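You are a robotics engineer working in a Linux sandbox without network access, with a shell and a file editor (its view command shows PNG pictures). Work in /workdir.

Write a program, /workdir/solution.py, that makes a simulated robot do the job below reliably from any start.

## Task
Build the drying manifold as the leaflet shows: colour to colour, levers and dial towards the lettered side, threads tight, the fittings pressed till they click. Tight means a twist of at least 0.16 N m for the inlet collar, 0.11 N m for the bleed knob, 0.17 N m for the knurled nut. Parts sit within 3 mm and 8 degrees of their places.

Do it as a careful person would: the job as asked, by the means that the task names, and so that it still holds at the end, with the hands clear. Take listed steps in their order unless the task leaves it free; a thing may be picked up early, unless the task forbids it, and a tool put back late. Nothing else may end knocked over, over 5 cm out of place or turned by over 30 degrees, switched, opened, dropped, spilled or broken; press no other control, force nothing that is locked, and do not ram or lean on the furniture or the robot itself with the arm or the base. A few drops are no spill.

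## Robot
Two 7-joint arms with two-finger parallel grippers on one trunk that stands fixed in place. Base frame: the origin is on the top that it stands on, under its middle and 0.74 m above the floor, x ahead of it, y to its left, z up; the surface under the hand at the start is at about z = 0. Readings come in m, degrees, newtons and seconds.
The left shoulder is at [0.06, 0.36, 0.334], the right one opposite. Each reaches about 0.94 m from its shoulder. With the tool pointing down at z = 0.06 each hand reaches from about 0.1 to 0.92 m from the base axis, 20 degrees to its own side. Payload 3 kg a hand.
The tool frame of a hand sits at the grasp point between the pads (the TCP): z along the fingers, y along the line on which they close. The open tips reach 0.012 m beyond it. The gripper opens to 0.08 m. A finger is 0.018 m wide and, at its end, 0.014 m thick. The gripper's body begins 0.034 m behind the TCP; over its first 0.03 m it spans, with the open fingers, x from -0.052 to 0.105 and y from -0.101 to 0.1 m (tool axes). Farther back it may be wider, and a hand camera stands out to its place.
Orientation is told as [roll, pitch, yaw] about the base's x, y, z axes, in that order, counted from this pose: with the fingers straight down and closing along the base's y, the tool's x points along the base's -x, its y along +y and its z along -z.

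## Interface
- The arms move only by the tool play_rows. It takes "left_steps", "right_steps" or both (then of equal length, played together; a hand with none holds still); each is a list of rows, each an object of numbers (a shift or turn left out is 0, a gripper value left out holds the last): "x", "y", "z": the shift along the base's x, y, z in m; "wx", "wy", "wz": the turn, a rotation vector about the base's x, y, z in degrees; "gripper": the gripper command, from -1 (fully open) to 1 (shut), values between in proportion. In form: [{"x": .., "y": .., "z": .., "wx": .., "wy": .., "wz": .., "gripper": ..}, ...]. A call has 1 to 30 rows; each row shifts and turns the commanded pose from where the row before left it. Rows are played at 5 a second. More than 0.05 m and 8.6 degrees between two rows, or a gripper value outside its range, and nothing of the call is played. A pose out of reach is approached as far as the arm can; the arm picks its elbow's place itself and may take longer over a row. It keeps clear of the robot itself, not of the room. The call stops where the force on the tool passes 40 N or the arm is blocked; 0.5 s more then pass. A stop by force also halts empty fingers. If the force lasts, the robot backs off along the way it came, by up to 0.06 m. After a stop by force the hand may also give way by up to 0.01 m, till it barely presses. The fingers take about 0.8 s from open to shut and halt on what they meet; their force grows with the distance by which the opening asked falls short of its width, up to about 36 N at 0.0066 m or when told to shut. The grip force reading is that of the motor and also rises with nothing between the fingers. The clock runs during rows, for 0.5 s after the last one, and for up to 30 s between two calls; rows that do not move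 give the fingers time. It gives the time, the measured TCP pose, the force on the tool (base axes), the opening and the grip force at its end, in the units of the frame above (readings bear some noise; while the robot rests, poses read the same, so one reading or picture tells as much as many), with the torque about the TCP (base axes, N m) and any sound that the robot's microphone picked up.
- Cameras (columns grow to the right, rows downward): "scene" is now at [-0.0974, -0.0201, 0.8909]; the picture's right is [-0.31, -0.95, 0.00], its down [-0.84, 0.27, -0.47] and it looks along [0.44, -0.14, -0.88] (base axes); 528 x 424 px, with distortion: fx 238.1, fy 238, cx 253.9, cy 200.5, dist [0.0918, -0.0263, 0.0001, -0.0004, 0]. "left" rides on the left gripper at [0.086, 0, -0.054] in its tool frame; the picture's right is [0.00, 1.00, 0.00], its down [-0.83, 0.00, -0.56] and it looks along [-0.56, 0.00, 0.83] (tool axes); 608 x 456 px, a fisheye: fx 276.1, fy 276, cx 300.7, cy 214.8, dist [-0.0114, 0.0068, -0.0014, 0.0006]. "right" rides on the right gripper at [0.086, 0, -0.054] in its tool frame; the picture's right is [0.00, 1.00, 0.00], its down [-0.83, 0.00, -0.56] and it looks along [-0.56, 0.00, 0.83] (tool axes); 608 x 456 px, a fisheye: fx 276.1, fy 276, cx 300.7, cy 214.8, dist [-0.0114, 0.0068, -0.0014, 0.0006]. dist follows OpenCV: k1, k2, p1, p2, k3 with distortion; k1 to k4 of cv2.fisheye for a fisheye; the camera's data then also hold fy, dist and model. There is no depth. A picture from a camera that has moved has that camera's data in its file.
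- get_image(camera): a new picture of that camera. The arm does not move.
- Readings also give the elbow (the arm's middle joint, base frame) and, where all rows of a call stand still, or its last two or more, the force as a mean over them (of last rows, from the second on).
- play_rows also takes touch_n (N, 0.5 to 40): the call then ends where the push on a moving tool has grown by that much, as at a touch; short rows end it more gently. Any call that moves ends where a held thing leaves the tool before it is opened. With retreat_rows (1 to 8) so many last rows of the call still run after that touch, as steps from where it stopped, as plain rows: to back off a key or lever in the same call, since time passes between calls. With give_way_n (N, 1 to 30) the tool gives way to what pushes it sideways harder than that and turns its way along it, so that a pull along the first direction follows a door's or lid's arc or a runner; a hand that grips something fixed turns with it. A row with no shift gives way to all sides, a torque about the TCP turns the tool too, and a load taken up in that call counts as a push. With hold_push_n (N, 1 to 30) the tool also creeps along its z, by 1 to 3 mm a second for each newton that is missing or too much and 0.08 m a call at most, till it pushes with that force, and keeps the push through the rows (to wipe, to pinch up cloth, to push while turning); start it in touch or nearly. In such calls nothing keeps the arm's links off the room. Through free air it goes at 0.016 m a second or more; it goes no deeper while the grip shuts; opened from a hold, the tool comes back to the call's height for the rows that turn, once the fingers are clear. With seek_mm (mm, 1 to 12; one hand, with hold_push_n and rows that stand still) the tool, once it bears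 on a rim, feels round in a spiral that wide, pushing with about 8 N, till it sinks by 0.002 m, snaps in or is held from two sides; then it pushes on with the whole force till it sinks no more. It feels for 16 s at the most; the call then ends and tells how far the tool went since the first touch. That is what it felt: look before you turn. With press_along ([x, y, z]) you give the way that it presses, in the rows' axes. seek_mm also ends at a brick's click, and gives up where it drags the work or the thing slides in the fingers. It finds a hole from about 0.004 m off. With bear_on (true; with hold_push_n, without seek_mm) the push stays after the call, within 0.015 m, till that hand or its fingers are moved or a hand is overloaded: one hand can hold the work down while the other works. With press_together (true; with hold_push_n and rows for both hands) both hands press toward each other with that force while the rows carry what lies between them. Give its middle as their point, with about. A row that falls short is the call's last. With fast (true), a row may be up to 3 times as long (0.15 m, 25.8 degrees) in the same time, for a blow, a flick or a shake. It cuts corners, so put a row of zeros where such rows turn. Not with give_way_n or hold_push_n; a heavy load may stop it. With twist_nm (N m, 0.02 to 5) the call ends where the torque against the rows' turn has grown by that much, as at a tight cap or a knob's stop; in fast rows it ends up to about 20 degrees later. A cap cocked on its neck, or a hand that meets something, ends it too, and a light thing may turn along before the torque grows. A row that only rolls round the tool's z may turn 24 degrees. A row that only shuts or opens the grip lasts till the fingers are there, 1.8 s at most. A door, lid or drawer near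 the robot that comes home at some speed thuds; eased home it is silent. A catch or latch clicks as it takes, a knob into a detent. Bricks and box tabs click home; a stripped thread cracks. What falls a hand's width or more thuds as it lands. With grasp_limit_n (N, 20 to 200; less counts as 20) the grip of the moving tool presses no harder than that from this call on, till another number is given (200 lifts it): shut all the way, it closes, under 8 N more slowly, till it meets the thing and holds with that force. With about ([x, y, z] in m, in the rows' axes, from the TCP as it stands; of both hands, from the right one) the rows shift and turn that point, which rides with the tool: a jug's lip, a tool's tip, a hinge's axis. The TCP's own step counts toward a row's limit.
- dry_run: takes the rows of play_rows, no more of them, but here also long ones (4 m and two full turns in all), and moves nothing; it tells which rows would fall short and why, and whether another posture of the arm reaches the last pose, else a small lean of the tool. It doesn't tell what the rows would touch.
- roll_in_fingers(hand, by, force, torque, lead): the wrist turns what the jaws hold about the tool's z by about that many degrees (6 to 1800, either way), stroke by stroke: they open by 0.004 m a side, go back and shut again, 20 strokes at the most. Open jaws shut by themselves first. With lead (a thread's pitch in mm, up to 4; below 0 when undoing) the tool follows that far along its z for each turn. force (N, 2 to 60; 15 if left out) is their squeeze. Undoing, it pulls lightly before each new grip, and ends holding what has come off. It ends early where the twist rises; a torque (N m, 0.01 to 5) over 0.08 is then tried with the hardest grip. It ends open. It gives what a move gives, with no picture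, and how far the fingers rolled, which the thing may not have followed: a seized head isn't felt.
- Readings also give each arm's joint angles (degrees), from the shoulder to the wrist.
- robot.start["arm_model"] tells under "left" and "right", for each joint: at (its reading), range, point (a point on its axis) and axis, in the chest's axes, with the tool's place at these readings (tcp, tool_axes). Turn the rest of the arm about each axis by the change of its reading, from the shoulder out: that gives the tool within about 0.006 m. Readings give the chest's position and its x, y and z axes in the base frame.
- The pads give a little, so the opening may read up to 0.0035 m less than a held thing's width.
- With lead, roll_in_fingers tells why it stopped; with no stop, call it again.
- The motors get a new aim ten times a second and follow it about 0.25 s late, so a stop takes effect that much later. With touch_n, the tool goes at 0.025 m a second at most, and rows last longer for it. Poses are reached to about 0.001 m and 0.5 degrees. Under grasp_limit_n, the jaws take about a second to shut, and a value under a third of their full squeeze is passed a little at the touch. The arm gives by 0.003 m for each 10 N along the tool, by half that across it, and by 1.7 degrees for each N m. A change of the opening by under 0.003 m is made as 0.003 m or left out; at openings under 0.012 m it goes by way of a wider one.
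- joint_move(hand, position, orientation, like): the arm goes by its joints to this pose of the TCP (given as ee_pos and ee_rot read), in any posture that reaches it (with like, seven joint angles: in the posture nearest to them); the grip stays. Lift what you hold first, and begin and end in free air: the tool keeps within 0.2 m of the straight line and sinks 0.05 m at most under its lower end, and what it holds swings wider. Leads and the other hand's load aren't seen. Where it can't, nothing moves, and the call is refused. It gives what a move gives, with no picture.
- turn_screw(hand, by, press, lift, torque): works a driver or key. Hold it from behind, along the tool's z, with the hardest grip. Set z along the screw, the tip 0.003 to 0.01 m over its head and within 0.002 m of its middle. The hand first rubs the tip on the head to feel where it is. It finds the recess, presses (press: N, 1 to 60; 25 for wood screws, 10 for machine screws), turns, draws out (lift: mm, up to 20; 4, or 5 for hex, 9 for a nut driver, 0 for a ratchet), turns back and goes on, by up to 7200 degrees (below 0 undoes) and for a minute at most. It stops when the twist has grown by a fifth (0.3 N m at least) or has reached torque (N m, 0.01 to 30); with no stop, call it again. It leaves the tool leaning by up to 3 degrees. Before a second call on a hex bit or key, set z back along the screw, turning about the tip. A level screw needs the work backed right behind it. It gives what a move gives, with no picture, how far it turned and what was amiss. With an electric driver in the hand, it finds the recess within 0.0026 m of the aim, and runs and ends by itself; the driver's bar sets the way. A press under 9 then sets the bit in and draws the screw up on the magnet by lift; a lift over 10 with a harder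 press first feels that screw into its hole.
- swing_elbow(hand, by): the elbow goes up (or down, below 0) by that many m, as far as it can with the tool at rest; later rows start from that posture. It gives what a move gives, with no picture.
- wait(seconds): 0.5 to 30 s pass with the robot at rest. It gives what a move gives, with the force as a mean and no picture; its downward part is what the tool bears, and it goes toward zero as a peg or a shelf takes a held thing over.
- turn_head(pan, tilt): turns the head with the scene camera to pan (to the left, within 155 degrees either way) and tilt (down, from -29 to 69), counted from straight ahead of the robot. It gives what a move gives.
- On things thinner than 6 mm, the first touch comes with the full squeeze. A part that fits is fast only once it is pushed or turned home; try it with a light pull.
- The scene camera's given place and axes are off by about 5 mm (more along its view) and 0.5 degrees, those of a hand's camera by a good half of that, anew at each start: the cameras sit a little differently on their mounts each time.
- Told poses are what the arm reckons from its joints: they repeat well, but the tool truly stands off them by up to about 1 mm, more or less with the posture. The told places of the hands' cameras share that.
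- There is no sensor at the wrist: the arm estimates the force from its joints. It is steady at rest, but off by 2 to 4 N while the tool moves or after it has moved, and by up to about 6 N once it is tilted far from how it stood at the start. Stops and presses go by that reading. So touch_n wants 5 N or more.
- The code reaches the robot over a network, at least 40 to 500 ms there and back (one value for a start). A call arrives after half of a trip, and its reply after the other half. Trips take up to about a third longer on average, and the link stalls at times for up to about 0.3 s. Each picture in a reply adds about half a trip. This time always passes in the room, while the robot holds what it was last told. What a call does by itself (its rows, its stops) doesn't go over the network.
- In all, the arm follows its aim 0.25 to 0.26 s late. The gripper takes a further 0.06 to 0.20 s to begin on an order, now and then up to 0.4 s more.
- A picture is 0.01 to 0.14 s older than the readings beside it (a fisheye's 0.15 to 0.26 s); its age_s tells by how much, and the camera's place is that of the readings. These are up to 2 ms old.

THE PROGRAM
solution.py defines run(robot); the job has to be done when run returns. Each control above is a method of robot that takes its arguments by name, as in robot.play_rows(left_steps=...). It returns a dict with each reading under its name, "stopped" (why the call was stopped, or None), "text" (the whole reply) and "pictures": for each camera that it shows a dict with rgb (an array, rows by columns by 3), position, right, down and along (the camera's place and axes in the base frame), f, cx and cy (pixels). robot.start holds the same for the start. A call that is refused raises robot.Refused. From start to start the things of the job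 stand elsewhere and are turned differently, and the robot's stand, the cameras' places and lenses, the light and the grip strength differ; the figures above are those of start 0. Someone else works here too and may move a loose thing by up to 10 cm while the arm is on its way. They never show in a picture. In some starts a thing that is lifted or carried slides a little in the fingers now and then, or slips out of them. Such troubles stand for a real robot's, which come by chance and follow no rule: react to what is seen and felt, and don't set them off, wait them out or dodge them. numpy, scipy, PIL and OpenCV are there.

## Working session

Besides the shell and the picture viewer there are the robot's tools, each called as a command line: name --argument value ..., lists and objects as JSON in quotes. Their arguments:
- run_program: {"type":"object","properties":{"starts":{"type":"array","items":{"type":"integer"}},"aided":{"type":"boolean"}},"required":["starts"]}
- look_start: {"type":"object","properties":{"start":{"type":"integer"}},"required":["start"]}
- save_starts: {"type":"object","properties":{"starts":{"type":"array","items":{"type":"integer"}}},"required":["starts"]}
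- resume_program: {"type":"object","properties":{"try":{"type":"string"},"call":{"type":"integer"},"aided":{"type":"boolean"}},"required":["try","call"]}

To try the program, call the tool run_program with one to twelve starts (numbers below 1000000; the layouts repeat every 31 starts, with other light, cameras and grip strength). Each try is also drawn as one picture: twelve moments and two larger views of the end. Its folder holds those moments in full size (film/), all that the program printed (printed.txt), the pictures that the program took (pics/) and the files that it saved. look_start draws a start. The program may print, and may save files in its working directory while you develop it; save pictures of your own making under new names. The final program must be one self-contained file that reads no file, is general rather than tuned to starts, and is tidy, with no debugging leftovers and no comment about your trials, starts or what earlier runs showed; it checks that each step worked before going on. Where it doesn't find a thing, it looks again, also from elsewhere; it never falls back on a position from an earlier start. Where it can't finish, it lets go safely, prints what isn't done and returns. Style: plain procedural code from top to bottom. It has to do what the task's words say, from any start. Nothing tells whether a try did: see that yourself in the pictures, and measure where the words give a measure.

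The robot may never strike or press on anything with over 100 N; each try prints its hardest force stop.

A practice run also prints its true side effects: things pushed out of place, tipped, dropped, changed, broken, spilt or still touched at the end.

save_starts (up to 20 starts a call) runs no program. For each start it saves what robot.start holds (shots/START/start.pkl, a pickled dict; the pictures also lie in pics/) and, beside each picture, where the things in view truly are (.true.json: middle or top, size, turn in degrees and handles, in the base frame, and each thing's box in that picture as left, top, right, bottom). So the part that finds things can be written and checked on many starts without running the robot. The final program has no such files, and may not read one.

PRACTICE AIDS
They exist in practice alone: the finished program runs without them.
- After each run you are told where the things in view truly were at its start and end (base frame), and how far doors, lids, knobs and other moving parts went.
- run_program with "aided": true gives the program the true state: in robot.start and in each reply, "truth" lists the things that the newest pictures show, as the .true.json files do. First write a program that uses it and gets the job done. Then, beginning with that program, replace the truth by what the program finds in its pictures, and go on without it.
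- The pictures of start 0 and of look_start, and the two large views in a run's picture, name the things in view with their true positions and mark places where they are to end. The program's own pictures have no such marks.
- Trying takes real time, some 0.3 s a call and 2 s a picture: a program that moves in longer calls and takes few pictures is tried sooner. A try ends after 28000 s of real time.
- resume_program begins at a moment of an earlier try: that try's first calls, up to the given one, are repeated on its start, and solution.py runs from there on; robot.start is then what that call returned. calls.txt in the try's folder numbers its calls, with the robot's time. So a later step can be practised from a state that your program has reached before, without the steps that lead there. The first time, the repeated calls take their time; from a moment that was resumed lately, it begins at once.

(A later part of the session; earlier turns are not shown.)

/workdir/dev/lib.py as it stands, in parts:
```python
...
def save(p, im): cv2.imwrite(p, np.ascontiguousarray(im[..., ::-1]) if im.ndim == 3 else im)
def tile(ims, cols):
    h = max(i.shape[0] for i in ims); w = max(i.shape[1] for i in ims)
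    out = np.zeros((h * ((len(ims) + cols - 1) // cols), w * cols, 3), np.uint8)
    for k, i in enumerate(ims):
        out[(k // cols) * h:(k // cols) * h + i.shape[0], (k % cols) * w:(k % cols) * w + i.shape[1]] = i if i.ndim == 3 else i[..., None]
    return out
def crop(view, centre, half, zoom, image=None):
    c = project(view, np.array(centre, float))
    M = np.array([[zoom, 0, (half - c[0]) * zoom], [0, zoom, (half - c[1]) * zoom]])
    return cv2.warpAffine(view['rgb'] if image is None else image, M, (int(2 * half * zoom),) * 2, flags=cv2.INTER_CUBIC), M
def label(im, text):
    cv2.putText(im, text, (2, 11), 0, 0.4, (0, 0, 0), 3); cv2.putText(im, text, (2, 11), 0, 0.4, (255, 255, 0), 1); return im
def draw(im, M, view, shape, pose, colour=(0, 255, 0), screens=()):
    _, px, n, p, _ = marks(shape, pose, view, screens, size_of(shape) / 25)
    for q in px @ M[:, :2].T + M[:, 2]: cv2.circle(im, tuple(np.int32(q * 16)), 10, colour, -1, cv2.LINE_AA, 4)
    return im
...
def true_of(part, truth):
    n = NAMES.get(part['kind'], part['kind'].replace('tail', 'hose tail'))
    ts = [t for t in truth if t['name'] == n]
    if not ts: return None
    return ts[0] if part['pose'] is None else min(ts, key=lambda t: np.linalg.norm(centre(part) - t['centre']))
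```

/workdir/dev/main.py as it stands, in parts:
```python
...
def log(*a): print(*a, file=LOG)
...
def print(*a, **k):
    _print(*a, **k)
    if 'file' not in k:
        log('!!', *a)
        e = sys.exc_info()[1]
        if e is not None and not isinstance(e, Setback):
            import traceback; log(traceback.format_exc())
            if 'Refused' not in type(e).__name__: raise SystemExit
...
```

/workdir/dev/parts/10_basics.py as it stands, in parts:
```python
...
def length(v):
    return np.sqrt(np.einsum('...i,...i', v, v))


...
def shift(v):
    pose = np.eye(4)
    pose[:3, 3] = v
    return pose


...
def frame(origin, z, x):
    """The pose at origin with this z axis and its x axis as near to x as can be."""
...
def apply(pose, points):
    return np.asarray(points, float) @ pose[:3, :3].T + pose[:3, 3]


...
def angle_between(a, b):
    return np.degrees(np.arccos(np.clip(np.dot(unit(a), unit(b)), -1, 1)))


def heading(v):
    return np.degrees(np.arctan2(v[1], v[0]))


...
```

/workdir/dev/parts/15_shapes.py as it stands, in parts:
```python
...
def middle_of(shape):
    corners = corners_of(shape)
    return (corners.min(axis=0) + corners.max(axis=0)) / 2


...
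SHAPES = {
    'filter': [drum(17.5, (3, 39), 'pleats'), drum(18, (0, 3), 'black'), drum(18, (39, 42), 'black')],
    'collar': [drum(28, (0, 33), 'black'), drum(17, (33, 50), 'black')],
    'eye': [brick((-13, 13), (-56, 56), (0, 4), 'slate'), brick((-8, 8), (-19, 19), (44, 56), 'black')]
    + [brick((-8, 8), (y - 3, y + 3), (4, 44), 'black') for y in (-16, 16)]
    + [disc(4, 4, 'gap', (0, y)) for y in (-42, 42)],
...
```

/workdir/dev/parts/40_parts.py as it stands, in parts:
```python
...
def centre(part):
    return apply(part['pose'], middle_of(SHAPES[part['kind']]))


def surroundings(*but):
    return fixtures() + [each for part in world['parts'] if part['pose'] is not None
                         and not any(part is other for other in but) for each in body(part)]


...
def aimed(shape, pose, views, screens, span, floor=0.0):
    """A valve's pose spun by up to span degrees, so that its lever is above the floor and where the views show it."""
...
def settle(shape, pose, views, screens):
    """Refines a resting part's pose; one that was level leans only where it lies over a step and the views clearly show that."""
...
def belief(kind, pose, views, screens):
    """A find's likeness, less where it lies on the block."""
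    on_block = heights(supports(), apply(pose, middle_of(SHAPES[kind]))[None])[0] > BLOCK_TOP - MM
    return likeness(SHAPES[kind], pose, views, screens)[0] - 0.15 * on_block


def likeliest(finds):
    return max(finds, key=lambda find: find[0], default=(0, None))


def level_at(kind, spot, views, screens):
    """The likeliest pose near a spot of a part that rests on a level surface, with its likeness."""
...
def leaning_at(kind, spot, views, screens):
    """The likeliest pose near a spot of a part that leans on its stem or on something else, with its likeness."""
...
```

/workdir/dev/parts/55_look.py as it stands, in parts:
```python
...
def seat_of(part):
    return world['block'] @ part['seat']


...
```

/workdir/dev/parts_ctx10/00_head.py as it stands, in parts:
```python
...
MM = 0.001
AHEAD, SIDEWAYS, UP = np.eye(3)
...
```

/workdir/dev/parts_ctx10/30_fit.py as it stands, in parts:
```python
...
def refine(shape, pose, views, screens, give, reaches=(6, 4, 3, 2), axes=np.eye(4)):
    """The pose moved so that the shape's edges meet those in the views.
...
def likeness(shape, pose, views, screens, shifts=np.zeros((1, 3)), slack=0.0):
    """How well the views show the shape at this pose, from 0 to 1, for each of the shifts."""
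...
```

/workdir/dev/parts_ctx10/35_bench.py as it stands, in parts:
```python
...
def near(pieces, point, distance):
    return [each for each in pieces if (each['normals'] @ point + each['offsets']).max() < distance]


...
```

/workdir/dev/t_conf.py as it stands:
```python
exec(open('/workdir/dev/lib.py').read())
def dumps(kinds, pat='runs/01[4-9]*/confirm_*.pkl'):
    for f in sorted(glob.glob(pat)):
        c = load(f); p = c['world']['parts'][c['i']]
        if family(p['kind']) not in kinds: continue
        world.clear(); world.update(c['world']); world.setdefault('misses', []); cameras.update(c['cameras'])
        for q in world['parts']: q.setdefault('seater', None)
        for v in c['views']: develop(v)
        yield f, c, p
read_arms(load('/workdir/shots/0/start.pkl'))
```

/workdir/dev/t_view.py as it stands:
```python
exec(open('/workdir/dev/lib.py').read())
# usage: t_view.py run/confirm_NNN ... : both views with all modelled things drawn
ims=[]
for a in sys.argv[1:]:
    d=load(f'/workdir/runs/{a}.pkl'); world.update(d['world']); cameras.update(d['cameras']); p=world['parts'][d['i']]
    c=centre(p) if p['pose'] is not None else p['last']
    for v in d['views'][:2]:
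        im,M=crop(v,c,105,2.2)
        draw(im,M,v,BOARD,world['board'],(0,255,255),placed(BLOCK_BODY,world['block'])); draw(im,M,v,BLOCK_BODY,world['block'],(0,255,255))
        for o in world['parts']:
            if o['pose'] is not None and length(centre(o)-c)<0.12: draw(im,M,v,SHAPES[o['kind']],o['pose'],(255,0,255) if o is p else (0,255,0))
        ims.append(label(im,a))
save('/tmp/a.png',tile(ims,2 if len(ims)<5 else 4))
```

```bash
cd /workdir; ls runs/037_start198; tail -3 runs/037_start198/log.txt | cut -c1-250; cat runs/037_start198/printed.txt | tail -5; tail -3 runs/037_start198/calls.txt; dmesg 2>/dev/null | tail -3; free -m; grep -h -E '^cpu|== end' runs/037*/log.txt | paste - -; python dev/lg.py 037_start213 | awk '/== mount 5/{f=1} f' | cut -c1-200 | head -44
```

```text
calls.txt
film
film.png
log.txt
pics
printed.txt
solution.py
  block [ 404.8 -180.5] -0.2 [([0.405, -0.18, 0.04], -90.0)]
55 80.0 s dry_run
56 85.8 s play_rows
57 86.1 s get_image
               total        used        free      shared  buff/cache   available
Mem:            3984         391        2846          13        1001        3592
Swap:              0           0           0
cpu 313	== end call 1733 t 3153 real 3901
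cpu 292	== end call 1666 t 3075 real 3821
cpu 234	== end call 1565 t 2870 real 3620
cpu 570	== end call 3594 t 3177 real 4200
cpu 222	== end call 1452 t 2769 real 3498
cpu 320	== end call 1783 t 3230 real 3802
cpu 250	== end call 1556 t 2677 real 3515
cpu 360	== end call 1876 t 3406 real 4156
cpu 276	== end call 1133 t 2230 real 3059
cpu 332	== end call 1655 t 2858 real 3860
cpu 247	== end call 1496 t 2952 real 3744
== mount 5 knob call 773 t 1507 real 2396
 confirm knob pic63 n2 0.49 at [441. -478.5 15.3] tilt 36 err [1. -0.5 -6.7] tt 90
 take knob right top w26 o40 cost 3.0 lean 36
 taken pic64 w27.0
 regard after pic65 0.09 at [433.9 -306.3 118.] tilt 0 err [3.9 1.7 -4.] tt 54
 #800 r row 9: touch p[431.1 -305.6 73.9] f[0.8, 0.5, 0.0] w26.6
 #801 r hp7 p[431.3 -306. 73.5] f[1.6, -0.8, 4.1] w26.6
 entered rise 5.1
 #802 r hp4, give_way_n: 4 p[431.1 -306.1 73.5] f[1.2, -1.1, 4.0] w26.6
   tw 63 64 64 64
!! knob: the fingers did not close on it
 release rise -0.1
== mount 5 knob call 827 t 1619 real 2492
 regain knob askew 0.0 clicked False
 inspect pic67 0.32 rise 6.2 at [433.7 -306. 56.] tilt 0 err [3.7 0. -3.] tt 53
 take knob right top w26 o35 cost 0.0 lean 0
 taken pic68 w25.5
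 regard after pic69 0.23 at [434. -305.6 118.7] tilt 0 err [3. -0.6 -3.3] tt 52
 #853 r row 8: touch p[433.5 -305.5 68.5] f[1.3, 0.7, 0.8] w25.5
 #854 r hp7 p[433.5 -305.8 68.1] f[-0.6, -0.2, 7.3] w25.5
 entered rise 6.3
 #855 r hp4, give_way_n: 4 p[433.7 -306.1 68.1] f[-0.2, 0.2, 5.0] w25.5
   tw 63 63
!! knob: the fingers did not close on it
 release rise -0.7
== mount 5 knob call 874 t 1709 real 2565
 regain knob askew 0.0 clicked False
 inspect pic71 0.37 rise 3.1 at [433.8 -306.1 52.8] tilt 0 err [-2.2 2.9 -6.2] tt 52
 take knob right top w26 o35 cost 0.0 lean 0
 taken pic72 w27.4
 regard after pic73 0.10 at [433.9 -305.8 118.2] tilt 0 err [-1.1 2.2 -6.8] tt 53
 #900 r row 10: touch p[434.6 -305.4 65.6] f[0.1, 1.1, -1.3] w27.4
 #901 r hp7 p[435. -305.6 65.4] f[1.3, -0.3, 4.3] w27.4
 entered rise 2.8
 #902 r hp4, give_way_n: 4 p[434.7 -305.5 65.5] f[1.0, -0.6, 3.6] w27.4
!! knob: the fingers did not close on it
 release rise -1.3
 joints before [-81. -25. 29. 142. 14. 61. -31.] [331. -680.7 330.]
 #916 joint_move r hand: right, position: [0.33, -0.68, 0.33], orientation: [0, 0, -30], like: [-20.0, -25.0, -28.0, 142.0, -13.0, 61.0, -9.0] p[329.7 -680. 329.6] f[0.7, 0.8, -0.7] w38.1
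== mount 5 knob call 916 t 1791 real 2625
 regain knob askew 0.0 clicked False
 inspect pic75 0.41 rise 2.4 at [433.8 -305.9 52.2] tilt 0 err [-2.2 3.1 -6.8] tt 52
 take knob right top w26 o35 cost 0.0 lean 0
 taken pic76 w27.4
```

```bash
cd /workdir && python dev/lg.py 037_start199 | grep -E '^==|!!|take|push|put down|knob|red tail' | cut -c1-170 | head -90
```

```text
 confirm red tail pic19 n2 0.72 at [427.9 -493.3 17.4] tilt 90 err [-0.1 -0.3 0.4] tt 90
== free 13 red tail call 72 t 132 real 803
 take red tail right any w46 o60 cost 6.2 lean 0
 taken pic20 w45.4
 put down red tail w45.4
!! red tail: stopped on the way
 confirm red tail pic25 n2 0.51 at [447.9 -397.8 57.4] tilt 90 err [-0.1 -0.8 -0.6] tt 90
== free 15 yellow tail call 130 t 219 real 894
 take yellow tail right foot w17 o31 cost 0.7 lean 0
 taken pic28 w15.5
 put down yellow tail w15.5
== mount 0 filter call 154 t 255 real 940
 take filter right top w36 o50 cost 0.0 lean 0
 taken pic31 w34.9
== mount 1 collar call 188 t 313 real 998
 take collar left top w34 o48 cost 0.0 lean 0
 taken pic36 w33.2
== mount 2 eye call 266 t 459 real 1181
 take eye left top w16 o30 cost 0.0 lean 0
 taken pic41 w15.6
== mount 3 nut call 302 t 529 real 1245
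== free 3 nut call 311 t 547 real 1261
 take nut left top w25 o39 cost 1.3 lean 15
!! nut: out of reach
== mount 3 nut call 322 t 568 real 1277
== free 3 nut call 333 t 589 real 1297
 take nut right top w25 o39 cost 3.5 lean 30
 taken pic48 w23.6
 put down nut w23.6
 take nut left top w25 o39 cost 0.0 lean 0
 taken pic51 w23.6
== mount 4 nut call 509 t 913 real 1703
== free 4 nut call 518 t 931 real 1719
 take nut right top w25 o39 cost 2.5 lean 30
 taken pic56 w23.8
 put down nut w23.8
 take nut left top w25 o39 cost 0.0 lean 0
 taken pic59 w23.6
== mount 5 knob call 691 t 1259 real 2118
 confirm knob pic63 n2 0.82 at [338.4 -574. 25.] tilt 0 err [0.4 -0. -1.] tt 0
== free 5 knob call 708 t 1276 real 2132
 take knob right top w26 o40 cost 0.0 lean 0
 taken pic64 w25.0
 put down knob w25.0
 confirm knob pic66 n2 0.80 at [280.4 4.6 21.7] tilt 0 err [0.4 -0.4 -0.3] tt 0
== free 5 knob call 830 t 1358 real 2226
 take knob right top w26 o40 cost 0.0 lean 0
 taken pic67 w24.7
 put down knob w24.7
 confirm knob pic69 n2 0.70 at [170.4 84.8 13.] tilt 0 err [0.4 -1.2 0.] tt 0
== free 5 knob call 954 t 1450 real 2320
 take knob right top w26 o40 cost 0.0 lean 0
 taken pic70 w24.6
 put down knob w24.6
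 confirm knob pic72 n2 0.80 at [279.9 4.1 22.] tilt 0 err [-0.1 -0.9 0.] tt 0
== free 5 knob call 1040 t 1528 real 2404
 take knob left top w26 o40 cost 1.0 lean 0
 taken pic73 w24.7
 put down knob w24.7
 confirm knob pic75 n2 0.77 at [225.4 -44.9 22.] tilt 0 err [0.4 1.1 0.] tt 0
== free 5 knob call 1219 t 1614 real 2500
 take knob left top w26 o40 cost 0.0 lean 0
 taken pic76 w24.7
 put down knob w24.7
 confirm knob pic78 n2 0.79 at [281.4 3.9 22.1] tilt 0 err [0.4 -0.1 0.1] tt 0
== free 5 knob call 1382 t 1705 real 2595
 take knob right top w26 o40 cost 2.0 lean 0
 taken pic79 w24.7
 put down knob w24.7
!! knob: no hand can get at it
== mount 5 knob call 1494 t 1776 real 2678
 confirm knob pic81 n2 0.72 at [170.9 84.6 13.1] tilt 0 err [0.9 -1.4 0.1] tt 0
== free 5 knob call 1517 t 1815 real 2709
 take knob right top w26 o40 cost 1.0 lean 0
 taken pic82 w24.7
 put down knob w24.7
 confirm knob pic84 n2 0.80 at [281.4 4.3 22.3] tilt 0 err [0.4 -0.7 0.3] tt 0
== free 5 knob call 1600 t 1889 real 2786
 take knob left top w26 o40 cost 3.0 lean 0
 taken pic85 w24.5
 put down knob w24.5
 confirm knob pic87 n2 0.79 at [245.7 -41.9 22.] tilt 0 err [-0.3 1.1 0.] tt 0
== free 5 knob call 1778 t 1981 real 2903
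 take knob left top w26 o40 cost 1.0 lean 0
 taken pic88 w24.7
 put down knob w24.6
 confirm knob pic90 n2 0.80 at [280.6 4.1 22.] tilt 0 err [0.6 0.1 0.] tt 0
== free 5 knob call 1949 t 2077 real 3017
 take knob right top w26 o40 cost 4.0 lean 0
 taken pic91 w24.6
```

```bash
cd /workdir && export OMP_NUM_THREADS=1 OPENBLAS_NUM_THREADS=1 && python dev/t_view.py 037_start213/confirm_063 && cat > /tmp/t2.py <<'E'
exec(open('/workdir/dev/t_conf.py').read())
from multiprocessing import Pool
def one(pat):
  for f,c,p in dumps(['knob','nut','gauge','filter','eye','collar','stopper','valve','tail'],pat):
    t=true_of(p,c['truth'])
    if t is None or p['pose'] is None or length(centre(p)-t['centre'])>0.02 or len(c['views'])<2: continue
    if p.get('score',0)>0.62: continue
    spot=centre(p); pose0=p['pose']; p['pose']=None
    screens=near(surroundings(p),spot,0.09); shape=SHAPES[p['kind']]
    kept=settle(shape,pose0,c['views'],screens)
    lv=likeliest([(belief(p['kind'],kept,c['views'],screens),kept),level_at(p['kind'],spot,c['views'],screens)])
    if lv[0]>0.55: continue
    ln=leaning_at(p['kind'],spot,c['views'],screens)
    d=lambda r: f"{r[0]:.2f} "+('' if r[1] is None else f"e{length(apply(r[1],middle_of(shape))-t['centre'])*1000:.0f} t{angle_between(r[1][:3,2],UP):.0f}")
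    if ln[0]>lv[0]-0.03: print(f[5:-4],p['kind'],'tt',t['tilt'],'|',d(lv),'|',d(ln),flush=True)
Pool(2).map(one,[g+'/confirm_*.pkl' for g in sorted(glob.glob('runs/02[5-9]*')+glob.glob('runs/03[67]*')) if 'start161' not in g],1)
E
time timeout 550 python /tmp/t2.py
```

```text
026_start110/confirm_152 green valve tt 0 | 0.52 e1 t0 | 0.56 e2 t5
029_start152/confirm_099 stopper tt 161 | 0.39 e15 t0 | 0.41 e11 t21
029_start152/confirm_130 stopper tt 161 | 0.46 e10 t87 | 0.43 e15 t36
029_start152/confirm_135 stopper tt 161 | 0.49 e10 t85 | 0.47 e15 t41
036_start183/confirm_110 blue valve tt 123 | 0.41 e18 t63 | 0.59 e3 t123
036_start184/confirm_063 knob tt 50 | 0.33 e9 t0 | 0.70 e1 t49
037_start213/confirm_019 knob tt 90 | 0.41 e1 t90 | 0.47 e7 t36
real	1m24.769s
user	2m30.740s
sys	0m2.841s
```

View /tmp/a.png

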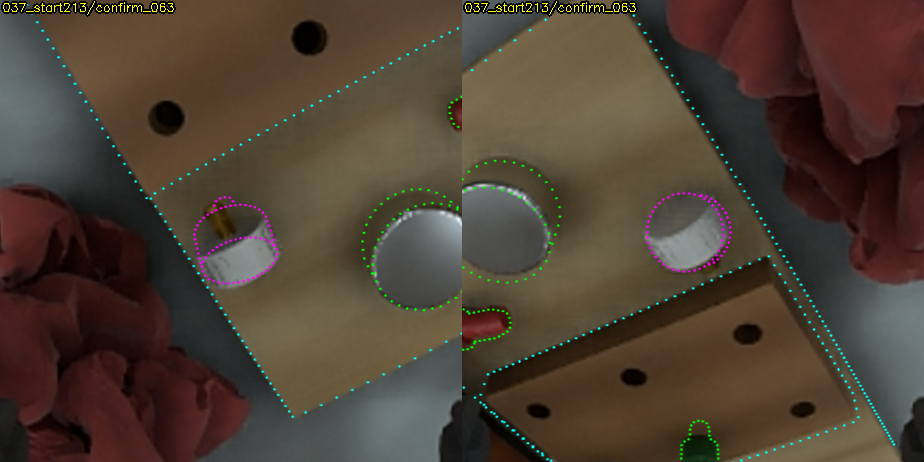

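```bash
cd /workdir && cat > /tmp/st.py <<'E'
import re,glob,numpy as np,collections
R=collections.defaultdict(list); I=collections.defaultdict(list); G=collections.defaultdict(list)
for f in glob.glob('runs/02[6-9]*/log.txt')+glob.glob('runs/03[67]*/log.txt'):
    kind=None; last=None; reg=False
    for l in open(f):
        m=re.match(r'== mount \d+ (?:\w+ )?(\w+) call',l)
        if m: kind=m[1]
        m=re.match(r'  regard after pic\d+ (\S+).*true tilt (\d+)',l)
        if m: last=(float(m[1]),int(m[2]),f[5:-8])
        if 'handed' in l: last=None
        if 'entered' in l and last: R[kind].append(last)
        if l.startswith(' regain'): reg=True
        m=re.match(r'  inspect pic\d+ (\S+) rise (\S+).*true tilt (\d+)',l)
        if m: (G if reg else I)[kind].append((float(m[1]),int(m[3]),float(m[2]),f[5:-8])); reg=False
for name,D in (('regard',R),('inspect',I),('regain',G)):
    for k,v in D.items():
        good=sorted(x[0] for x in v if x[1]<12); bad=[x for x in v if x[1]>=12]
        print(name,k,len(good),good[:5],np.median(good) if good else '', 'BAD',[x[:3] for x in bad][:6])
E
python /tmp/st.py; python dev/lg.py 037_start199 | grep -B6 -A4 'red tail: stopped' | cut -c1-200;  python dev/lg.py 037_start211 | grep -B7 -A7 'stopper: stopped' | cut -c1-200
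```

```text
regard collar 43 [0.16, 0.28, 0.33, 0.35, 0.35] 0.44 BAD []
regard filter 39 [0.34, 0.34, 0.34, 0.38, 0.38] 0.42 BAD [(0.41, 179, '029_start152'), (0.43, 179, '036_start183')]
regard eye 40 [0.48, 0.49, 0.5, 0.53, 0.53] 0.575 BAD []
regard nut 74 [0.67, 0.67, 0.68, 0.68, 0.69] 0.72 BAD []
regard knob 37 [0.14, 0.15, 0.15, 0.17, 0.18] 0.24 BAD [(0.09, 54, '037_start213'), (0.23, 52, '037_start213'), (0.1, 53, '037_start213'), (0.09, 52, '037_start213'), (0.1, 53, '037_start213'), (0.07, 53, '037_start213')]
regard gauge 33 [0.13, 0.16, 0.19, 0.21, 0.21] 0.25 BAD []
regard stopper 64 [0.08, 0.2, 0.21, 0.22, 0.22] 0.25 BAD []
regard valve 126 [0.24, 0.26, 0.28, 0.29, 0.3] 0.42 BAD []
regard tail 65 [0.12, 0.12, 0.17, 0.17, 0.17] 0.35 BAD []
inspect collar 43 [0.25, 0.31, 0.33, 0.33, 0.35] 0.4 BAD []
inspect filter 39 [0.18, 0.21, 0.4, 0.42, 0.43] 0.47 BAD [(0.48, 180, -1.8), (0.2, 180, 3.6)]
inspect eye 40 [0.51, 0.54, 0.54, 0.56, 0.57] 0.62 BAD []
inspect nut 74 [0.45, 0.45, 0.46, 0.46, 0.46] 0.7 BAD []
inspect knob 37 [0.28, 0.3, 0.35, 0.35, 0.37] 0.44 BAD []
inspect gauge 33 [0.48, 0.5, 0.51, 0.54, 0.55] 0.6 BAD []
inspect stopper 64 [0.35, 0.35, 0.36, 0.37, 0.37] 0.41 BAD []
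inspect valve 166 [0.17, 0.17, 0.18, 0.18, 0.19] 0.44 BAD []
inspect tail 160 [0.2, 0.2, 0.23, 0.24, 0.25] 0.42 BAD []
regain valve 20 [0.23, 0.27, 0.28, 0.29, 0.31] 0.42500000000000004 BAD []
regain knob 12 [0.53, 0.56, 0.58, 0.61, 0.63] 0.665 BAD [(0.32, 53, 6.2), (0.37, 52, 3.1), (0.41, 52, 2.4), (0.43, 52, 3.4), (0.43, 52, 2.5), (0.4, 52, 3.5)]
regain collar 5 [0.55, 0.57, 0.57, 0.59, 0.62] 0.57 BAD []
regain gauge 1 [0.56] 0.56 BAD []
 confirm red tail pic19 n2 0.72 at [427.9 -493.3 17.4] tilt 90 err [-0.1 -0.3 0.4] tt 90
== free 13 red tail call 72 t 132 real 803
 take red tail right any w46 o60 cost 6.2 lean 0
 taken pic20 w45.4
 put down red tail w45.4
 #90 r row 6: the held thing left the tool p[376.2 -349.7 149.1] f[1.1, -0.9, -0.6] w0.0
!! red tail: stopped on the way
 confirm red tail pic25 n2 0.51 at [447.9 -397.8 57.4] tilt 90 err [-0.1 -0.8 -0.6] tt 90
 confirm yellow tail pic27 n2 0.77 at [502. -373. 17.4] tilt 90
== free 15 yellow tail call 130 t 219 real 894
 take yellow tail right foot w17 o31 cost 0.7 lean 0
 put down stopper w22.8
 #1016 r row 4: touch p[245.4 -69.1 22.9] f[-0.5, -0.9, 2.5] w22.8
 release rise -16.8
 confirm stopper pic96 n2 0.78 at [241. -65. 18.9] tilt 90 err [1. -1. -0.1] tt 90
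 take stopper left foot w12 o26 cost 0.0 lean 0
 taken pic97 w10.5
 #1048 l row 6: the held thing left the tool, heard: thud p[287.8 -34.7 157.9] f[-0.2, -0.9, -0.4] w0.0
!! stopper: stopped on the way
 joints before [-151. 62. 117. 138. -52. 86. 22.] [329.7 679.9 330.4]
 #1052 joint_move l hand: left, position: [0.33, 0.68, 0.33], orientation: [0, 0, 30], like: [-20.0, -25.0, -28.0, 142.0, -13.0, 61.0, -9.0] p[330.1 679.8 330.2] f[0.2, 0.1, 0.1] w0.0
== mount 7 stopper call 1055 t 1907 real 2775
 confirm stopper pic102 n2 0.36 nopose true [[0.298, 0.074, 0.019], [0.312, -0.3, 0.019]]
 confirm stopper pic107 n2 0.31 nopose true [[0.298, 0.074, 0.019], [0.312, -0.3, 0.019]]
 confirm stopper pic121 n2 0.73 at [312.5 -300.8 18.9] tilt 90 err [0.5 -0.8 -0.1] tt 90
 joints before [-153. 58. 118. 138. -49. 82. 20.] [328.9 680.2 330.7]
```

```bash
cd /workdir; export OMP_NUM_THREADS=1 OPENBLAS_NUM_THREADS=1; cat > /tmp/t3.py <<'E'
exec(open('/workdir/dev/t_conf.py').read())
ims=[]
for pat in ('runs/03[67]*/confirm_*.pkl','runs/029*/confirm_*.pkl'):
  for f,c,p in dumps(['filter'],pat):
    t=true_of(p,c['truth'])
    if t and t['tilt']>20:
        print(f,t['tilt'],t['yaw'],{k:v for k,v in t.items() if k not in('name','tilt','yaw','box')})
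        for v in c['views'][:2]:
            im,M=crop(v,t['centre'],55,2.0); ims.append(label(np.uint8(255*(im/255)**0.55),f[9:-4]+f" {t['tilt']}"))
save('/tmp/a.png',tile(ims[:24],6))
E
python /tmp/t3.py | cut -c1-260 | head -14
```

```text
runs/036_start183/confirm_019.pkl 90 -94.0 {'centre': [0.576, 0.004, 0.018], 'size': [0.036, 0.036, 0.042], 'foot_top_z': [-0.003, 0.039]}
runs/036_start183/confirm_022.pkl 90 -94.0 {'centre': [0.236, -0.03, 0.027], 'size': [0.036, 0.036, 0.042], 'foot_top_z': [0.006, 0.048]}
runs/036_start183/confirm_025.pkl 90 85.0 {'centre': [0.226, 0.005, 0.027], 'size': [0.036, 0.036, 0.042], 'foot_top_z': [0.006, 0.048]}
runs/036_start183/confirm_028.pkl 90 175.0 {'centre': [0.194, 0.083, 0.018], 'size': [0.036, 0.036, 0.042], 'foot_top_z': [-0.003, 0.039]}
runs/037_start214/confirm_019.pkl 90 -94.0 {'centre': [0.576, 0.004, 0.018], 'size': [0.036, 0.036, 0.042], 'foot_top_z': [-0.003, 0.039]}
runs/037_start214/confirm_037.pkl 90 -150.0 {'centre': [0.048, 0.054, 0.018], 'size': [0.036, 0.036, 0.042], 'foot_top_z': [-0.006, 0.042]}
runs/037_start214/confirm_040.pkl 90 -91.0 {'centre': [0.235, -0.035, 0.027], 'size': [0.036, 0.036, 0.042], 'foot_top_z': [0.003, 0.051]}
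runs/029_start152/confirm_019.pkl 90 -94.0 {'centre': [0.576, 0.004, 0.018], 'size': [0.036, 0.036, 0.042], 'foot_top_z': [-0.003, 0.039]}
runs/029_start152/confirm_022.pkl 90 -95.0 {'centre': [0.235, -0.031, 0.027], 'size': [0.036, 0.036, 0.042], 'foot_top_z': [0.006, 0.048]}
```

View /tmp/a.png

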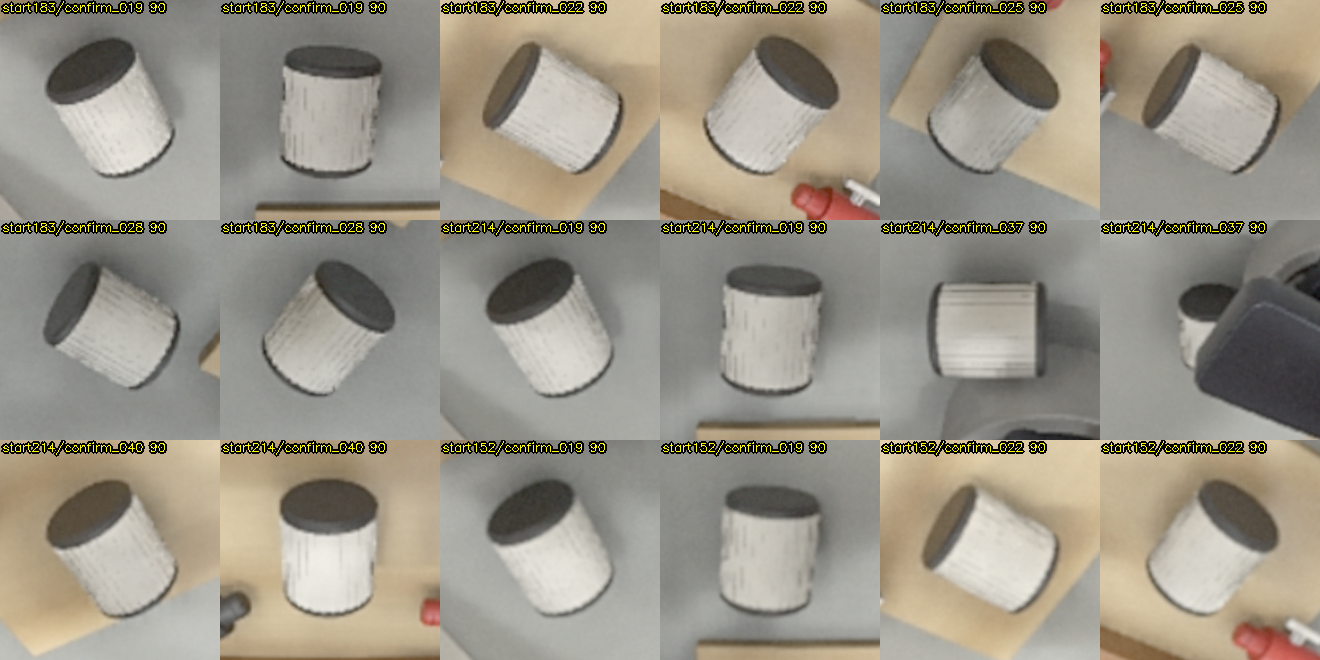

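```bash
cd /workdir && cat > /tmp/st.py <<'E'
import re,glob,numpy as np,collections
a=[];b=[]
for f in glob.glob('runs/029*/log.txt')+glob.glob('runs/03[67]*/log.txt'):
    L=open(f).read().split('\n'); i0=max([i for i,l in enumerate(L) if l.startswith('== mount 16')] or [10**9])
    for i,l in enumerate(L):
        m=re.match(r'  inspect pic\d+ (\S+) .* yaw (\S+) true (\S+)',l)
        if m:
            d=(float(m[2])-float(m[3])+180)%360-180
            if abs(d)<90: (b if i>i0 else a).append(d)
for v in (a,b): print(len(v),np.mean(v).round(1),np.std(v).round(1),sorted(v)[:4],sorted(v)[-4:])
E
python /tmp/st.py; python dev/lg.py 037_start211 -b | grep -E '^==|block' | awk '/block/{s=$0; sub(/.*\[\(/,"",s); if(s!=p){print prev; print}; p=s} /^==/{prev=$0}' | cut -c1-130; cat dev/parts/20_camera.py | sed -n '1,75p'
```

```text
142 0.0 1.1 [-4.0, -3.0, -3.0, -2.0] [2.0, 3.0, 3.0, 4.0]
86 -0.5 1.5 [-5.0, -5.0, -4.0, -4.0] [2.0, 2.0, 2.0, 4.0]

 block [404.9 -180.8] -0.4 [([0.405, -0.18, 0.04], -90.0)]
== mount 4 nut call 677 t 1212 real 1974
 block [402.3 -181.5] -0.5 [([0.403, -0.181, 0.04], -90.0)]
== mount 6 gauge call 947 t 1721 real 2608
 block [402.1 -181.5] -0.7 [([0.403, -0.181, 0.04], -91.0)]
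== free 8 stopper call 1211 t 2213 real 3097
 block [393.7 -181.2] -3.2 [([0.395, -0.181, 0.04], -93.0)]


# ---------------------------------------------------------------- cameras

def project(view, points):
    """The pixels at which a view shows these points."""
    seen = (points - view['pose'][:3, 3]) @ view['pose'][:3, :3]
    radius, depth, k = length(seen[..., :2]) + 1e-12, seen[..., 2], view['dist']
    if view['model'] == 'fisheye':
        angle = np.arctan2(radius, depth)
        square = angle * angle
        scale = angle * (1 + square * (k[0] + square * (k[1] + square * (k[2] + square * k[3])))) / radius
    else:
        depth = np.maximum(depth, 0.6 * radius)
        square = (radius / depth) ** 2
        scale = (1 + square * (k[0] + square * (k[1] + square * k[4]))) / depth
    return seen[..., :2] * scale[..., None] * (view['f'], view['fy']) + (view['cx'], view['cy'])


def sample(image, pixels):
    """The image's values at these pixels, 0 outside it."""
    grid = np.asarray(pixels, np.float32).reshape(-1, pixels.shape[-2], 2)
    values = cv2.remap(image, grid, None, cv2.INTER_LINEAR)
    return values.reshape(pixels.shape[:-1] + image.shape[2:])


def photograph(camera):
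    view = dict(state['robot'].get_image(camera=camera)['pictures'][camera], camera=camera)
    view['told'] = shift(view['position'])
    view['told'][:3, :3] = np.stack([view['right'], view['down'], view['along']], axis=1)
    view['hand'] = placed(hand_shape(width(camera))[:3], tool(camera)) if camera in HANDS else []
    return develop(view)


# Each paint: its hue and how far that may stray, its ranges of saturation and brightness, the weight of its
# edges, and how it stands out: by its colour, by being darker, or by any contrast.
PAINTS = {
    'red': (0, 10, (0.48, 2), (0.1, 9), 1, 'colour'),
    'yellow': (45, 9, (0.62, 2), (0.15, 9), 1, 'colour'),
    'green': (125, 40, (0.3, 2), (0.08, 9), 1, 'colour'),
    'blue': (222, 25, (0.36, 2), (0.1, 9), 1, 'colour'),
    'orange': (18, 8, (0.58, 2), (0.15, 9), 1, 'colour'),
    'wood': (37, 9, (0.24, 0.6), (0.2, 9), 1, 'colour'),
    'rack': (25, 6, (0.35, 0.66), (0.15, 9), 0.5, 'contrast'),
    'brass': (42, 12, (0.62, 2), (0.12, 9), 1.5, 'colour'),
    'coloured': (0, 999, (0.3, 2), (0.05, 9), 1, 'colour'),
    'black': (0, 999, (-1, 0.5), (-1, 0.33), 1, 'darker'),
    'slate': (0, 999, (-1, 0.35), (-1, 0.55), 1, 'contrast'),
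    'steel': (0, 999, (-1, 0.27), (0.14, 9), 1, 'contrast'),
    'white': (0, 999, (-1, 0.2), (0.4, 9), 1, 'contrast'),
    'pleats': (0, 999, (-1, 0.45), (0.15, 9), 0.5, 'contrast'),
    'lever': (0, 999, (-1, 0.4), (0.15, 9), 0.7, 'contrast'),
    'face': (0, 999, (-1, 0.7), (0.14, 9), 0.7, 'contrast'),
    'mirror': (0, 999, (-1, 2), (-1, 9), 0.4, 'contrast'),
    'gap': (0, 999, (-1, 2), (-1, 9), 1, 'contrast'),
    'hole': (0, 999, (-1, 2), (-1, 9), 2.5, 'darker')}


def painted(view, paint):
    """A map of how much each pixel looks like this paint."""
    if paint not in view['paints']:
        hue, stray, (pale, rich), (dark, bright) = PAINTS[paint][:4]
        hues, saturation, value = np.moveaxis(cv2.cvtColor(view['colours'] / 255, cv2.COLOR_RGB2HSV), -1, 0)
        inside = np.min([(stray - abs((hues - hue + 180) % 360 - 180)) / 6, (saturation - pale) / 0.12,
                         (rich - saturation) / 0.12, (value - dark) / 0.1, (bright - value) / 0.1], axis=0)
        view['paints'][paint] = np.uint8(255 * np.clip(0.5 + inside, 0, 1))
    return view['paints'][paint]


def in_sight(view, points, screens=()):
    """Which points lie in the picture, hidden neither by the camera's own hand nor by the screens."""
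    pixels = project(view, points)
    rows, columns = view['rgb'].shape[:2]
    inside = ((pixels > 3) & (pixels < (columns - 4, rows - 4))).all(axis=1)
    inside &= length(pixels - (view['cx'], view['cy'])) < 1.04 * view['f']
```

```bash
cd /workdir && python dev/lg.py 037_start213 | awk '/== mount 4/{f=1} /entered/{if(f)exit} f' | cut -c1-230 | head -36; python dev/lg.py 037_start192 | grep -B14 -A12 'has not clicked' | cut -c1-170
```

```text
== mount 4 nut call 485 t 1025 real 1827
 confirm nut pic53 n2 0.67 at [141.6 -266.3 9.6] tilt 180 err [-0.4 0.7 -0.4] tt 180
 take nut left foot w16 o30 cost 4.7 lean 56
 taken pic54 w12.6
 #505 SHORT l p[142. -267.6 31.4] q[30. 60. 47. 109. 38. 28. 53.] [left hand out of reach, approached as far as the arm can: row 1 (row 1: the arm would meet the robots body; short by 0.036 m and 0.0 degrees)]
   (49 dry)
!! nut: the hands cannot meet
 put down nut w12.6
   (21 dry)
 joints before [3. 20. 71. 119. 48. 52. 70.] [156.8 -230.6 329.6]
 #583 joint_move l hand: left, position: [0.33, 0.68, 0.33], orientation: [0, 0, 30], like: [-20.0, -25.0, -28.0, 142.0, -13.0, 61.0, -9.0] p[329.7 679.9 329.8] f[1.2, -2.9, -1.1] w12.6
!! nut: out of reach
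 put down nut w12.6
 release rise -24.6
== mount 4 nut call 602 t 1148 real 1964
 confirm nut pic56 n2 0.81 at [215. -55.7 18.6] tilt 180 err [0. -0.7 -0.4] tt 180
 joints before [32. -67. -63. 137. -56. 90. 25.] [329.5 680.1 329.7]
 #615 joint_move l hand: left, position: [0.33, 0.68, 0.33], orientation: [0, 0, 30], like: [-20.0, -25.0, -28.0, 142.0, -13.0, 61.0, -9.0] p[330.3 679.8 329.8] f[-1.1, -1.6, 2.4] w79.5
 take nut left foot w16 o30 cost 0.0 lean 0
 taken pic57 w12.6
 regard after pic59 0.65 at [381.5 -15.7 221.] tilt 91 err [0.5 0.3 -0.] tt 90
 handed w23.7
 joints before [112. -93. -85. 164. 26. -8. -164.] [381.5 -28.4 329.9]
 #648 joint_move r hand: right, position: [0.33, -0.68, 0.33], orientation: [0, 0, -30], like: [-20.0, -25.0, -28.0, 142.0, -13.0, 61.0, -9.0] p[330. -680.4 329.3] f[0.0, 1.0, -2.1] w23.7
 regard after pic60 0.74 at [434.7 -215.1 115.2] tilt 0 err [0.7 -0.1 -0.8] tt 2
 #655 r row 9: touch p[434.6 -215.5 82.8] f[0.0, 1.4, -1.7] w23.7
 #656 r hp7 p[434.6 -215.5 82.8] f[-2.9, -0.1, 7.2] w23.7
 take gauge left foot w14 o28 cost 0.0 lean 0
 taken pic79 w14.5
 regard after pic81 0.42 at [380.5 -18.6 231.] tilt 47 err [-0.5 0.4 -0.] tt 45
 handed w17.5
 regard after pic82 0.22 at [433.8 -357.4 137.8] tilt 0 err [-0.2 0.6 -1.2] tt 1 yaw 180 true -180.0
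 #957 r row 6: touch p[433.3 -357.7 100.2] f[-0.6, 1.3, 1.1] w17.5
 #958 r hp7 p[433.2 -357.7 94.6] f[-0.7, 3.1, 1.0] w17.5
 #959 r hp7 p[433.1 -357.4 90.8] f[-3.0, 2.2, 7.7] w17.5
 #960 r hp7 p[433.4 -357.3 90.8] f[-2.4, 0.1, 5.0] w17.5
 entered rise 0.7
 #961 r hp26, give_way_n: 4 heard: snap p[433. -357.5 89.5] f[-4.4, -1.4, 31.2] w17.5
 #962 r hp4, give_way_n: 4 heard: pop p[431. -357.4 90.7] f[-1.2, 0.0, 4.9] w17.5
 release rise 0.6
 inspect pic84 0.54 rise 0.6 at [431.4 -358.2 68.9] tilt 0 err [0.4 -1.2 -1.1] tt 0 yaw 180 true -180.0
!! gauge: it has not clicked
== mount 6 gauge call 979 t 1781 real 2691
 regain gauge askew 0.3 clicked False
 inspect pic86 0.56 rise 0.3 at [431.5 -358.3 68.7] tilt 0 err [0.5 -1.3 -1.3] tt 0 yaw 180 true -180.0
 take gauge right top w18 o27 cost 0.0 lean 0
 taken pic87 w17.5
 regard after pic88 0.22 at [431.6 -357.9 137.4] tilt 0 err [-0.4 0.1 -0.6] tt 1 yaw -180 true 179.0
 #1004 r row 10: touch p[432.2 -357.5 91.8] f[-3.5, 1.1, 1.0] w17.5
 #1005 r hp7 p[432.2 -357.5 91.6] f[-4.8, 0.9, 6.1] w17.5
 entered rise 0.6
 #1006 r hp26, give_way_n: 4 heard: snap p[431.3 -357.7 90.2] f[-4.9, -0.1, 25.8] w17.5
 #1007 r hp4, give_way_n: 4 p[431.2 -357.7 90.2] f[0.8, 0.8, 2.7] w17.5
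 release rise -0.8Exception ignored on flushing sys.stdout:
BrokenPipeError: [Errno 32] Broken pipe
```

```bash
cd /workdir && grep -c 'pop' runs/02[5-9]*/log.txt runs/03[67]*/log.txt | grep -v ':0'; cat > /tmp/st.py <<'E'
import re,glob,numpy as np,collections
for f in glob.glob('runs/029*/log.txt')+glob.glob('runs/03[67]*/log.txt'):
    L=open(f).read().split('\n'); i0=max([i for i,l in enumerate(L) if l.startswith('== mount 16')] or [10**9])
    for i,l in enumerate(L):
        m=re.match(r'  inspect pic(\d+) (\S+) .* at (\[.*?\]).* yaw (\S+) true (\S+)',l)
        if m:
            d=(float(m[4])-float(m[5])+180)%360-180; t=(float(m[5])+90)%180-90
            if abs(d)<90 and i>i0 and (abs(d)>=3 or abs(t)>=5): print(f[5:-8],m[1],m[2],m[3],'meas',m[4],'true',m[5])
E
python /tmp/st.py; python dev/lg.py 037_start211 | awk '/== mount 8/{f=1} /entered/{if(f)exit} f' | cut -c1-200 | head -24; sed -n '76,100p' dev/parts/20_camera.py
```

```text
runs/037_start192/log.txt:1
029_start152 221 0.33 [ 357.  -398.7   61.4] meas 173 true 177.0
029_start152 223 0.36 [ 357.  -398.7   60.7] meas 173 true 177.0
029_start152 227 0.37 [ 357.  -399.2   60.3] meas 178 true -177.0
029_start147 170 0.37 [ 361.9 -298.1   59.6] meas -177 true 179.0
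029_start135 197 0.38 [ 364.  -297.7   60.8] meas 173 true 178.0
029_start135 199 0.36 [ 364.  -297.5   60.7] meas 174 true 178.0
037_start211 204 0.36 [ 358.2 -107.9   60. ] meas 174 true 175.0
037_start211 208 0.35 [ 346.9 -299.1   60.2] meas 175 true 173.0
037_start196 180 0.39 [ 356.9 -299.8   59.5] meas 175 true 175.0
036_start180 182 0.44 [363.  -59.4  60.8] meas 175 true 178.0
== mount 8 stopper call 1203 t 2202 real 3086
 confirm stopper pic128 n2 0.65 at [297.5 73.6 18.9] tilt 90 err [-0.5 -0.4 -0.1] tt 90
== free 8 stopper call 1211 t 2213 real 3097
 take stopper right any w28 o42 cost 3.9 lean 0
 taken pic129 w27.3
 put down stopper w27.2
 #1231 r row 4: touch p[240.2 -64.2 23.1] f[-2.6, -0.7, 3.3] w27.2
 release rise -17.0
 confirm stopper pic131 n2 0.79 at [242.2 -63.1 18.9] tilt 90 err [1.2 -1.1 -0.1] tt 90
 take stopper left foot w12 o26 cost 0.0 lean 0
 taken pic132 w10.5
 regard after pic134 0.54 at [381.3 -10.6 226.] tilt 49 err [0.3 0.4 0.] tt 45
 handed w18.8
 regard after pic135 0.22 at [362.9 -252.9 118.5] tilt 0 err [-2.1 -0.9 -0.5] tt 3
 #1286 r row 5: touch p[363.5 -251.9 77.6] f[0.3, -0.5, 2.6] w18.7
 #1287 r hp7 p[363.6 -252.3 77.7] f[0.6, -0.6, 1.5] w18.7
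 #1288 r hp8, seek4 row 10: 40N, the right: [-0.0078, 0.0006, -0.0023], heard: snap p[355.5 -251.8 64.2] f[-3.2, -1.9, 6.8] w18.6
    eye = view['pose'][:3, 3]
    distance = length(points - eye)
    return inside & (cast(view['hand'] + list(screens), eye, unit(points - eye))[1] > distance - 2.5 * MM)


def balance(views, points, colour):
    """Sets the gains of the views' camera so that the surface at these points has this colour."""
    seen = np.vstack([sample(view['rgb'], project(view, points))[in_sight(view, points)] for view in views])
    cameras[views[0]['camera']]['gains'] = np.float32(colour / np.maximum(np.median(seen, axis=0), 10))
    for view in views:
        develop(view)


def develop(view):
    """Applies what is known of the camera's mount and colour cast to a view."""
    lens = cameras[view['camera']]
    view['pose'] = view['told'] @ nudge(lens['mount'])
    view['colours'] = cv2.GaussianBlur(np.float32(view['rgb']), (0, 0), 0.7) * lens['gains']
    view['tones'], view['paints'] = np.log(view['colours'] + 20), {}
    grey = view['tones'].mean(axis=2)
    view['detail'] = cv2.GaussianBlur(grey, (0, 0), 1.5) - cv2.GaussianBlur(grey, (0, 0), 6)
    return view
```

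```bash
cd /workdir && export OMP_NUM_THREADS=1 OPENBLAS_NUM_THREADS=1 && grep -n "colours\|'detail'" dev/parts/*.py | cut -c1-170; cat > /tmp/t4.py <<'E'
exec(open('/workdir/dev/t_conf.py').read())
from multiprocessing import Pool
def insp(part, views, give):
    shape = SHAPES[part['kind']]
    screens = near(surroundings(part), seat_of(part)[:3, 3], 0.12)
    pose = aimed(shape, frame(seat_of(part)[:3, 3], UP, part['pose'][:3, 0]), views, screens, 90)
    levels = np.arange(0, 0.013, MM)[:, None] * UP
    pose = shift(levels[likeness(shape, pose, views, screens, levels).argmax()]) @ pose
    return refine(shape, pose, views, screens, (give * MM, give * MM, 2 * MM, 0.01, 0.01, 8), (5, 4, 3, 2))
def one(pat):
  out=[]
  for f,c,p in dumps(['valve'],pat):
    t=true_of(p,c['truth'])
    if t is None: continue
    out.append([len(c['views'])]+[(heading(insp(p,c['views'],g)[:3,0])-(t['yaw']+270)+180)%360-180 for g in (0.1,0.3,0.7,2)])
  return out
R=np.array(sum(Pool(2).map(one,[g+'/inspect_*.pkl' for g in sorted(glob.glob('runs/029*')+glob.glob('runs/03[67]*'))],1),[]))
for n in (1,2):
    r=R[R[:,0]==n,1:]; print(n,len(r),r.mean(0),r.std(0),abs(r).max(0),(abs(r)>3).sum(0))
E
time python /tmp/t4.py
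```

```text
dev/parts/20_camera.py:63:        hues, saturation, value = np.moveaxis(cv2.cvtColor(view['colours'] / 255, cv2.COLOR_RGB2HSV), -1, 0)
dev/parts/20_camera.py:93:    view['colours'] = cv2.GaussianBlur(np.float32(view['rgb']), (0, 0), 0.7) * lens['gains']
dev/parts/20_camera.py:94:    view['tones'], view['paints'] = np.log(view['colours'] + 20), {}
dev/parts/20_camera.py:96:    view['detail'] = cv2.GaussianBlur(grey, (0, 0), 1.5) - cv2.GaussianBlur(grey, (0, 0), 6)
dev/parts/35_bench.py:93:        one, two = gathered(pair, lambda view: view['detail'], grid + UP * level).filled(0)
1 98 [0.08 0.18 0.55 0.59] [1.25 1.15 1.   1.18] [5.11 4.61 3.86 3.89] [4 5 4 4]
2 93 [-0.59 -0.51 -0.32 -0.5 ] [1.5  1.48 1.87 2.52] [5.8  5.69 6.46 7.29] [ 8  6 12 20]
real	1m15.691s
user	2m20.106s
sys	0m1.605s
```

```bash
cd /workdir && export OMP_NUM_THREADS=1 OPENBLAS_NUM_THREADS=1 && cat > /tmp/t3.py <<'E'
exec(open('/workdir/dev/t_conf.py').read())
ims=[]
for pat in ('runs/029_start135/inspect_197.pkl','runs/029_start152/inspect_221.pkl','runs/029_start147/inspect_170.pkl'):
  for f,c,p in dumps(['valve'],pat):
    for v in c['views'][:2]:
        im,M=crop(v,centre(p),40,4.5); draw(im,M,v,SHAPES[p['kind']][2:],p['pose'],(255,0,255)); ims.append(label(im,f[9:-4]))
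save('/tmp/a.png',tile(ims[::2]+ims[1::2],3))
E
python /tmp/t3.py
```

```text
(no output)
```

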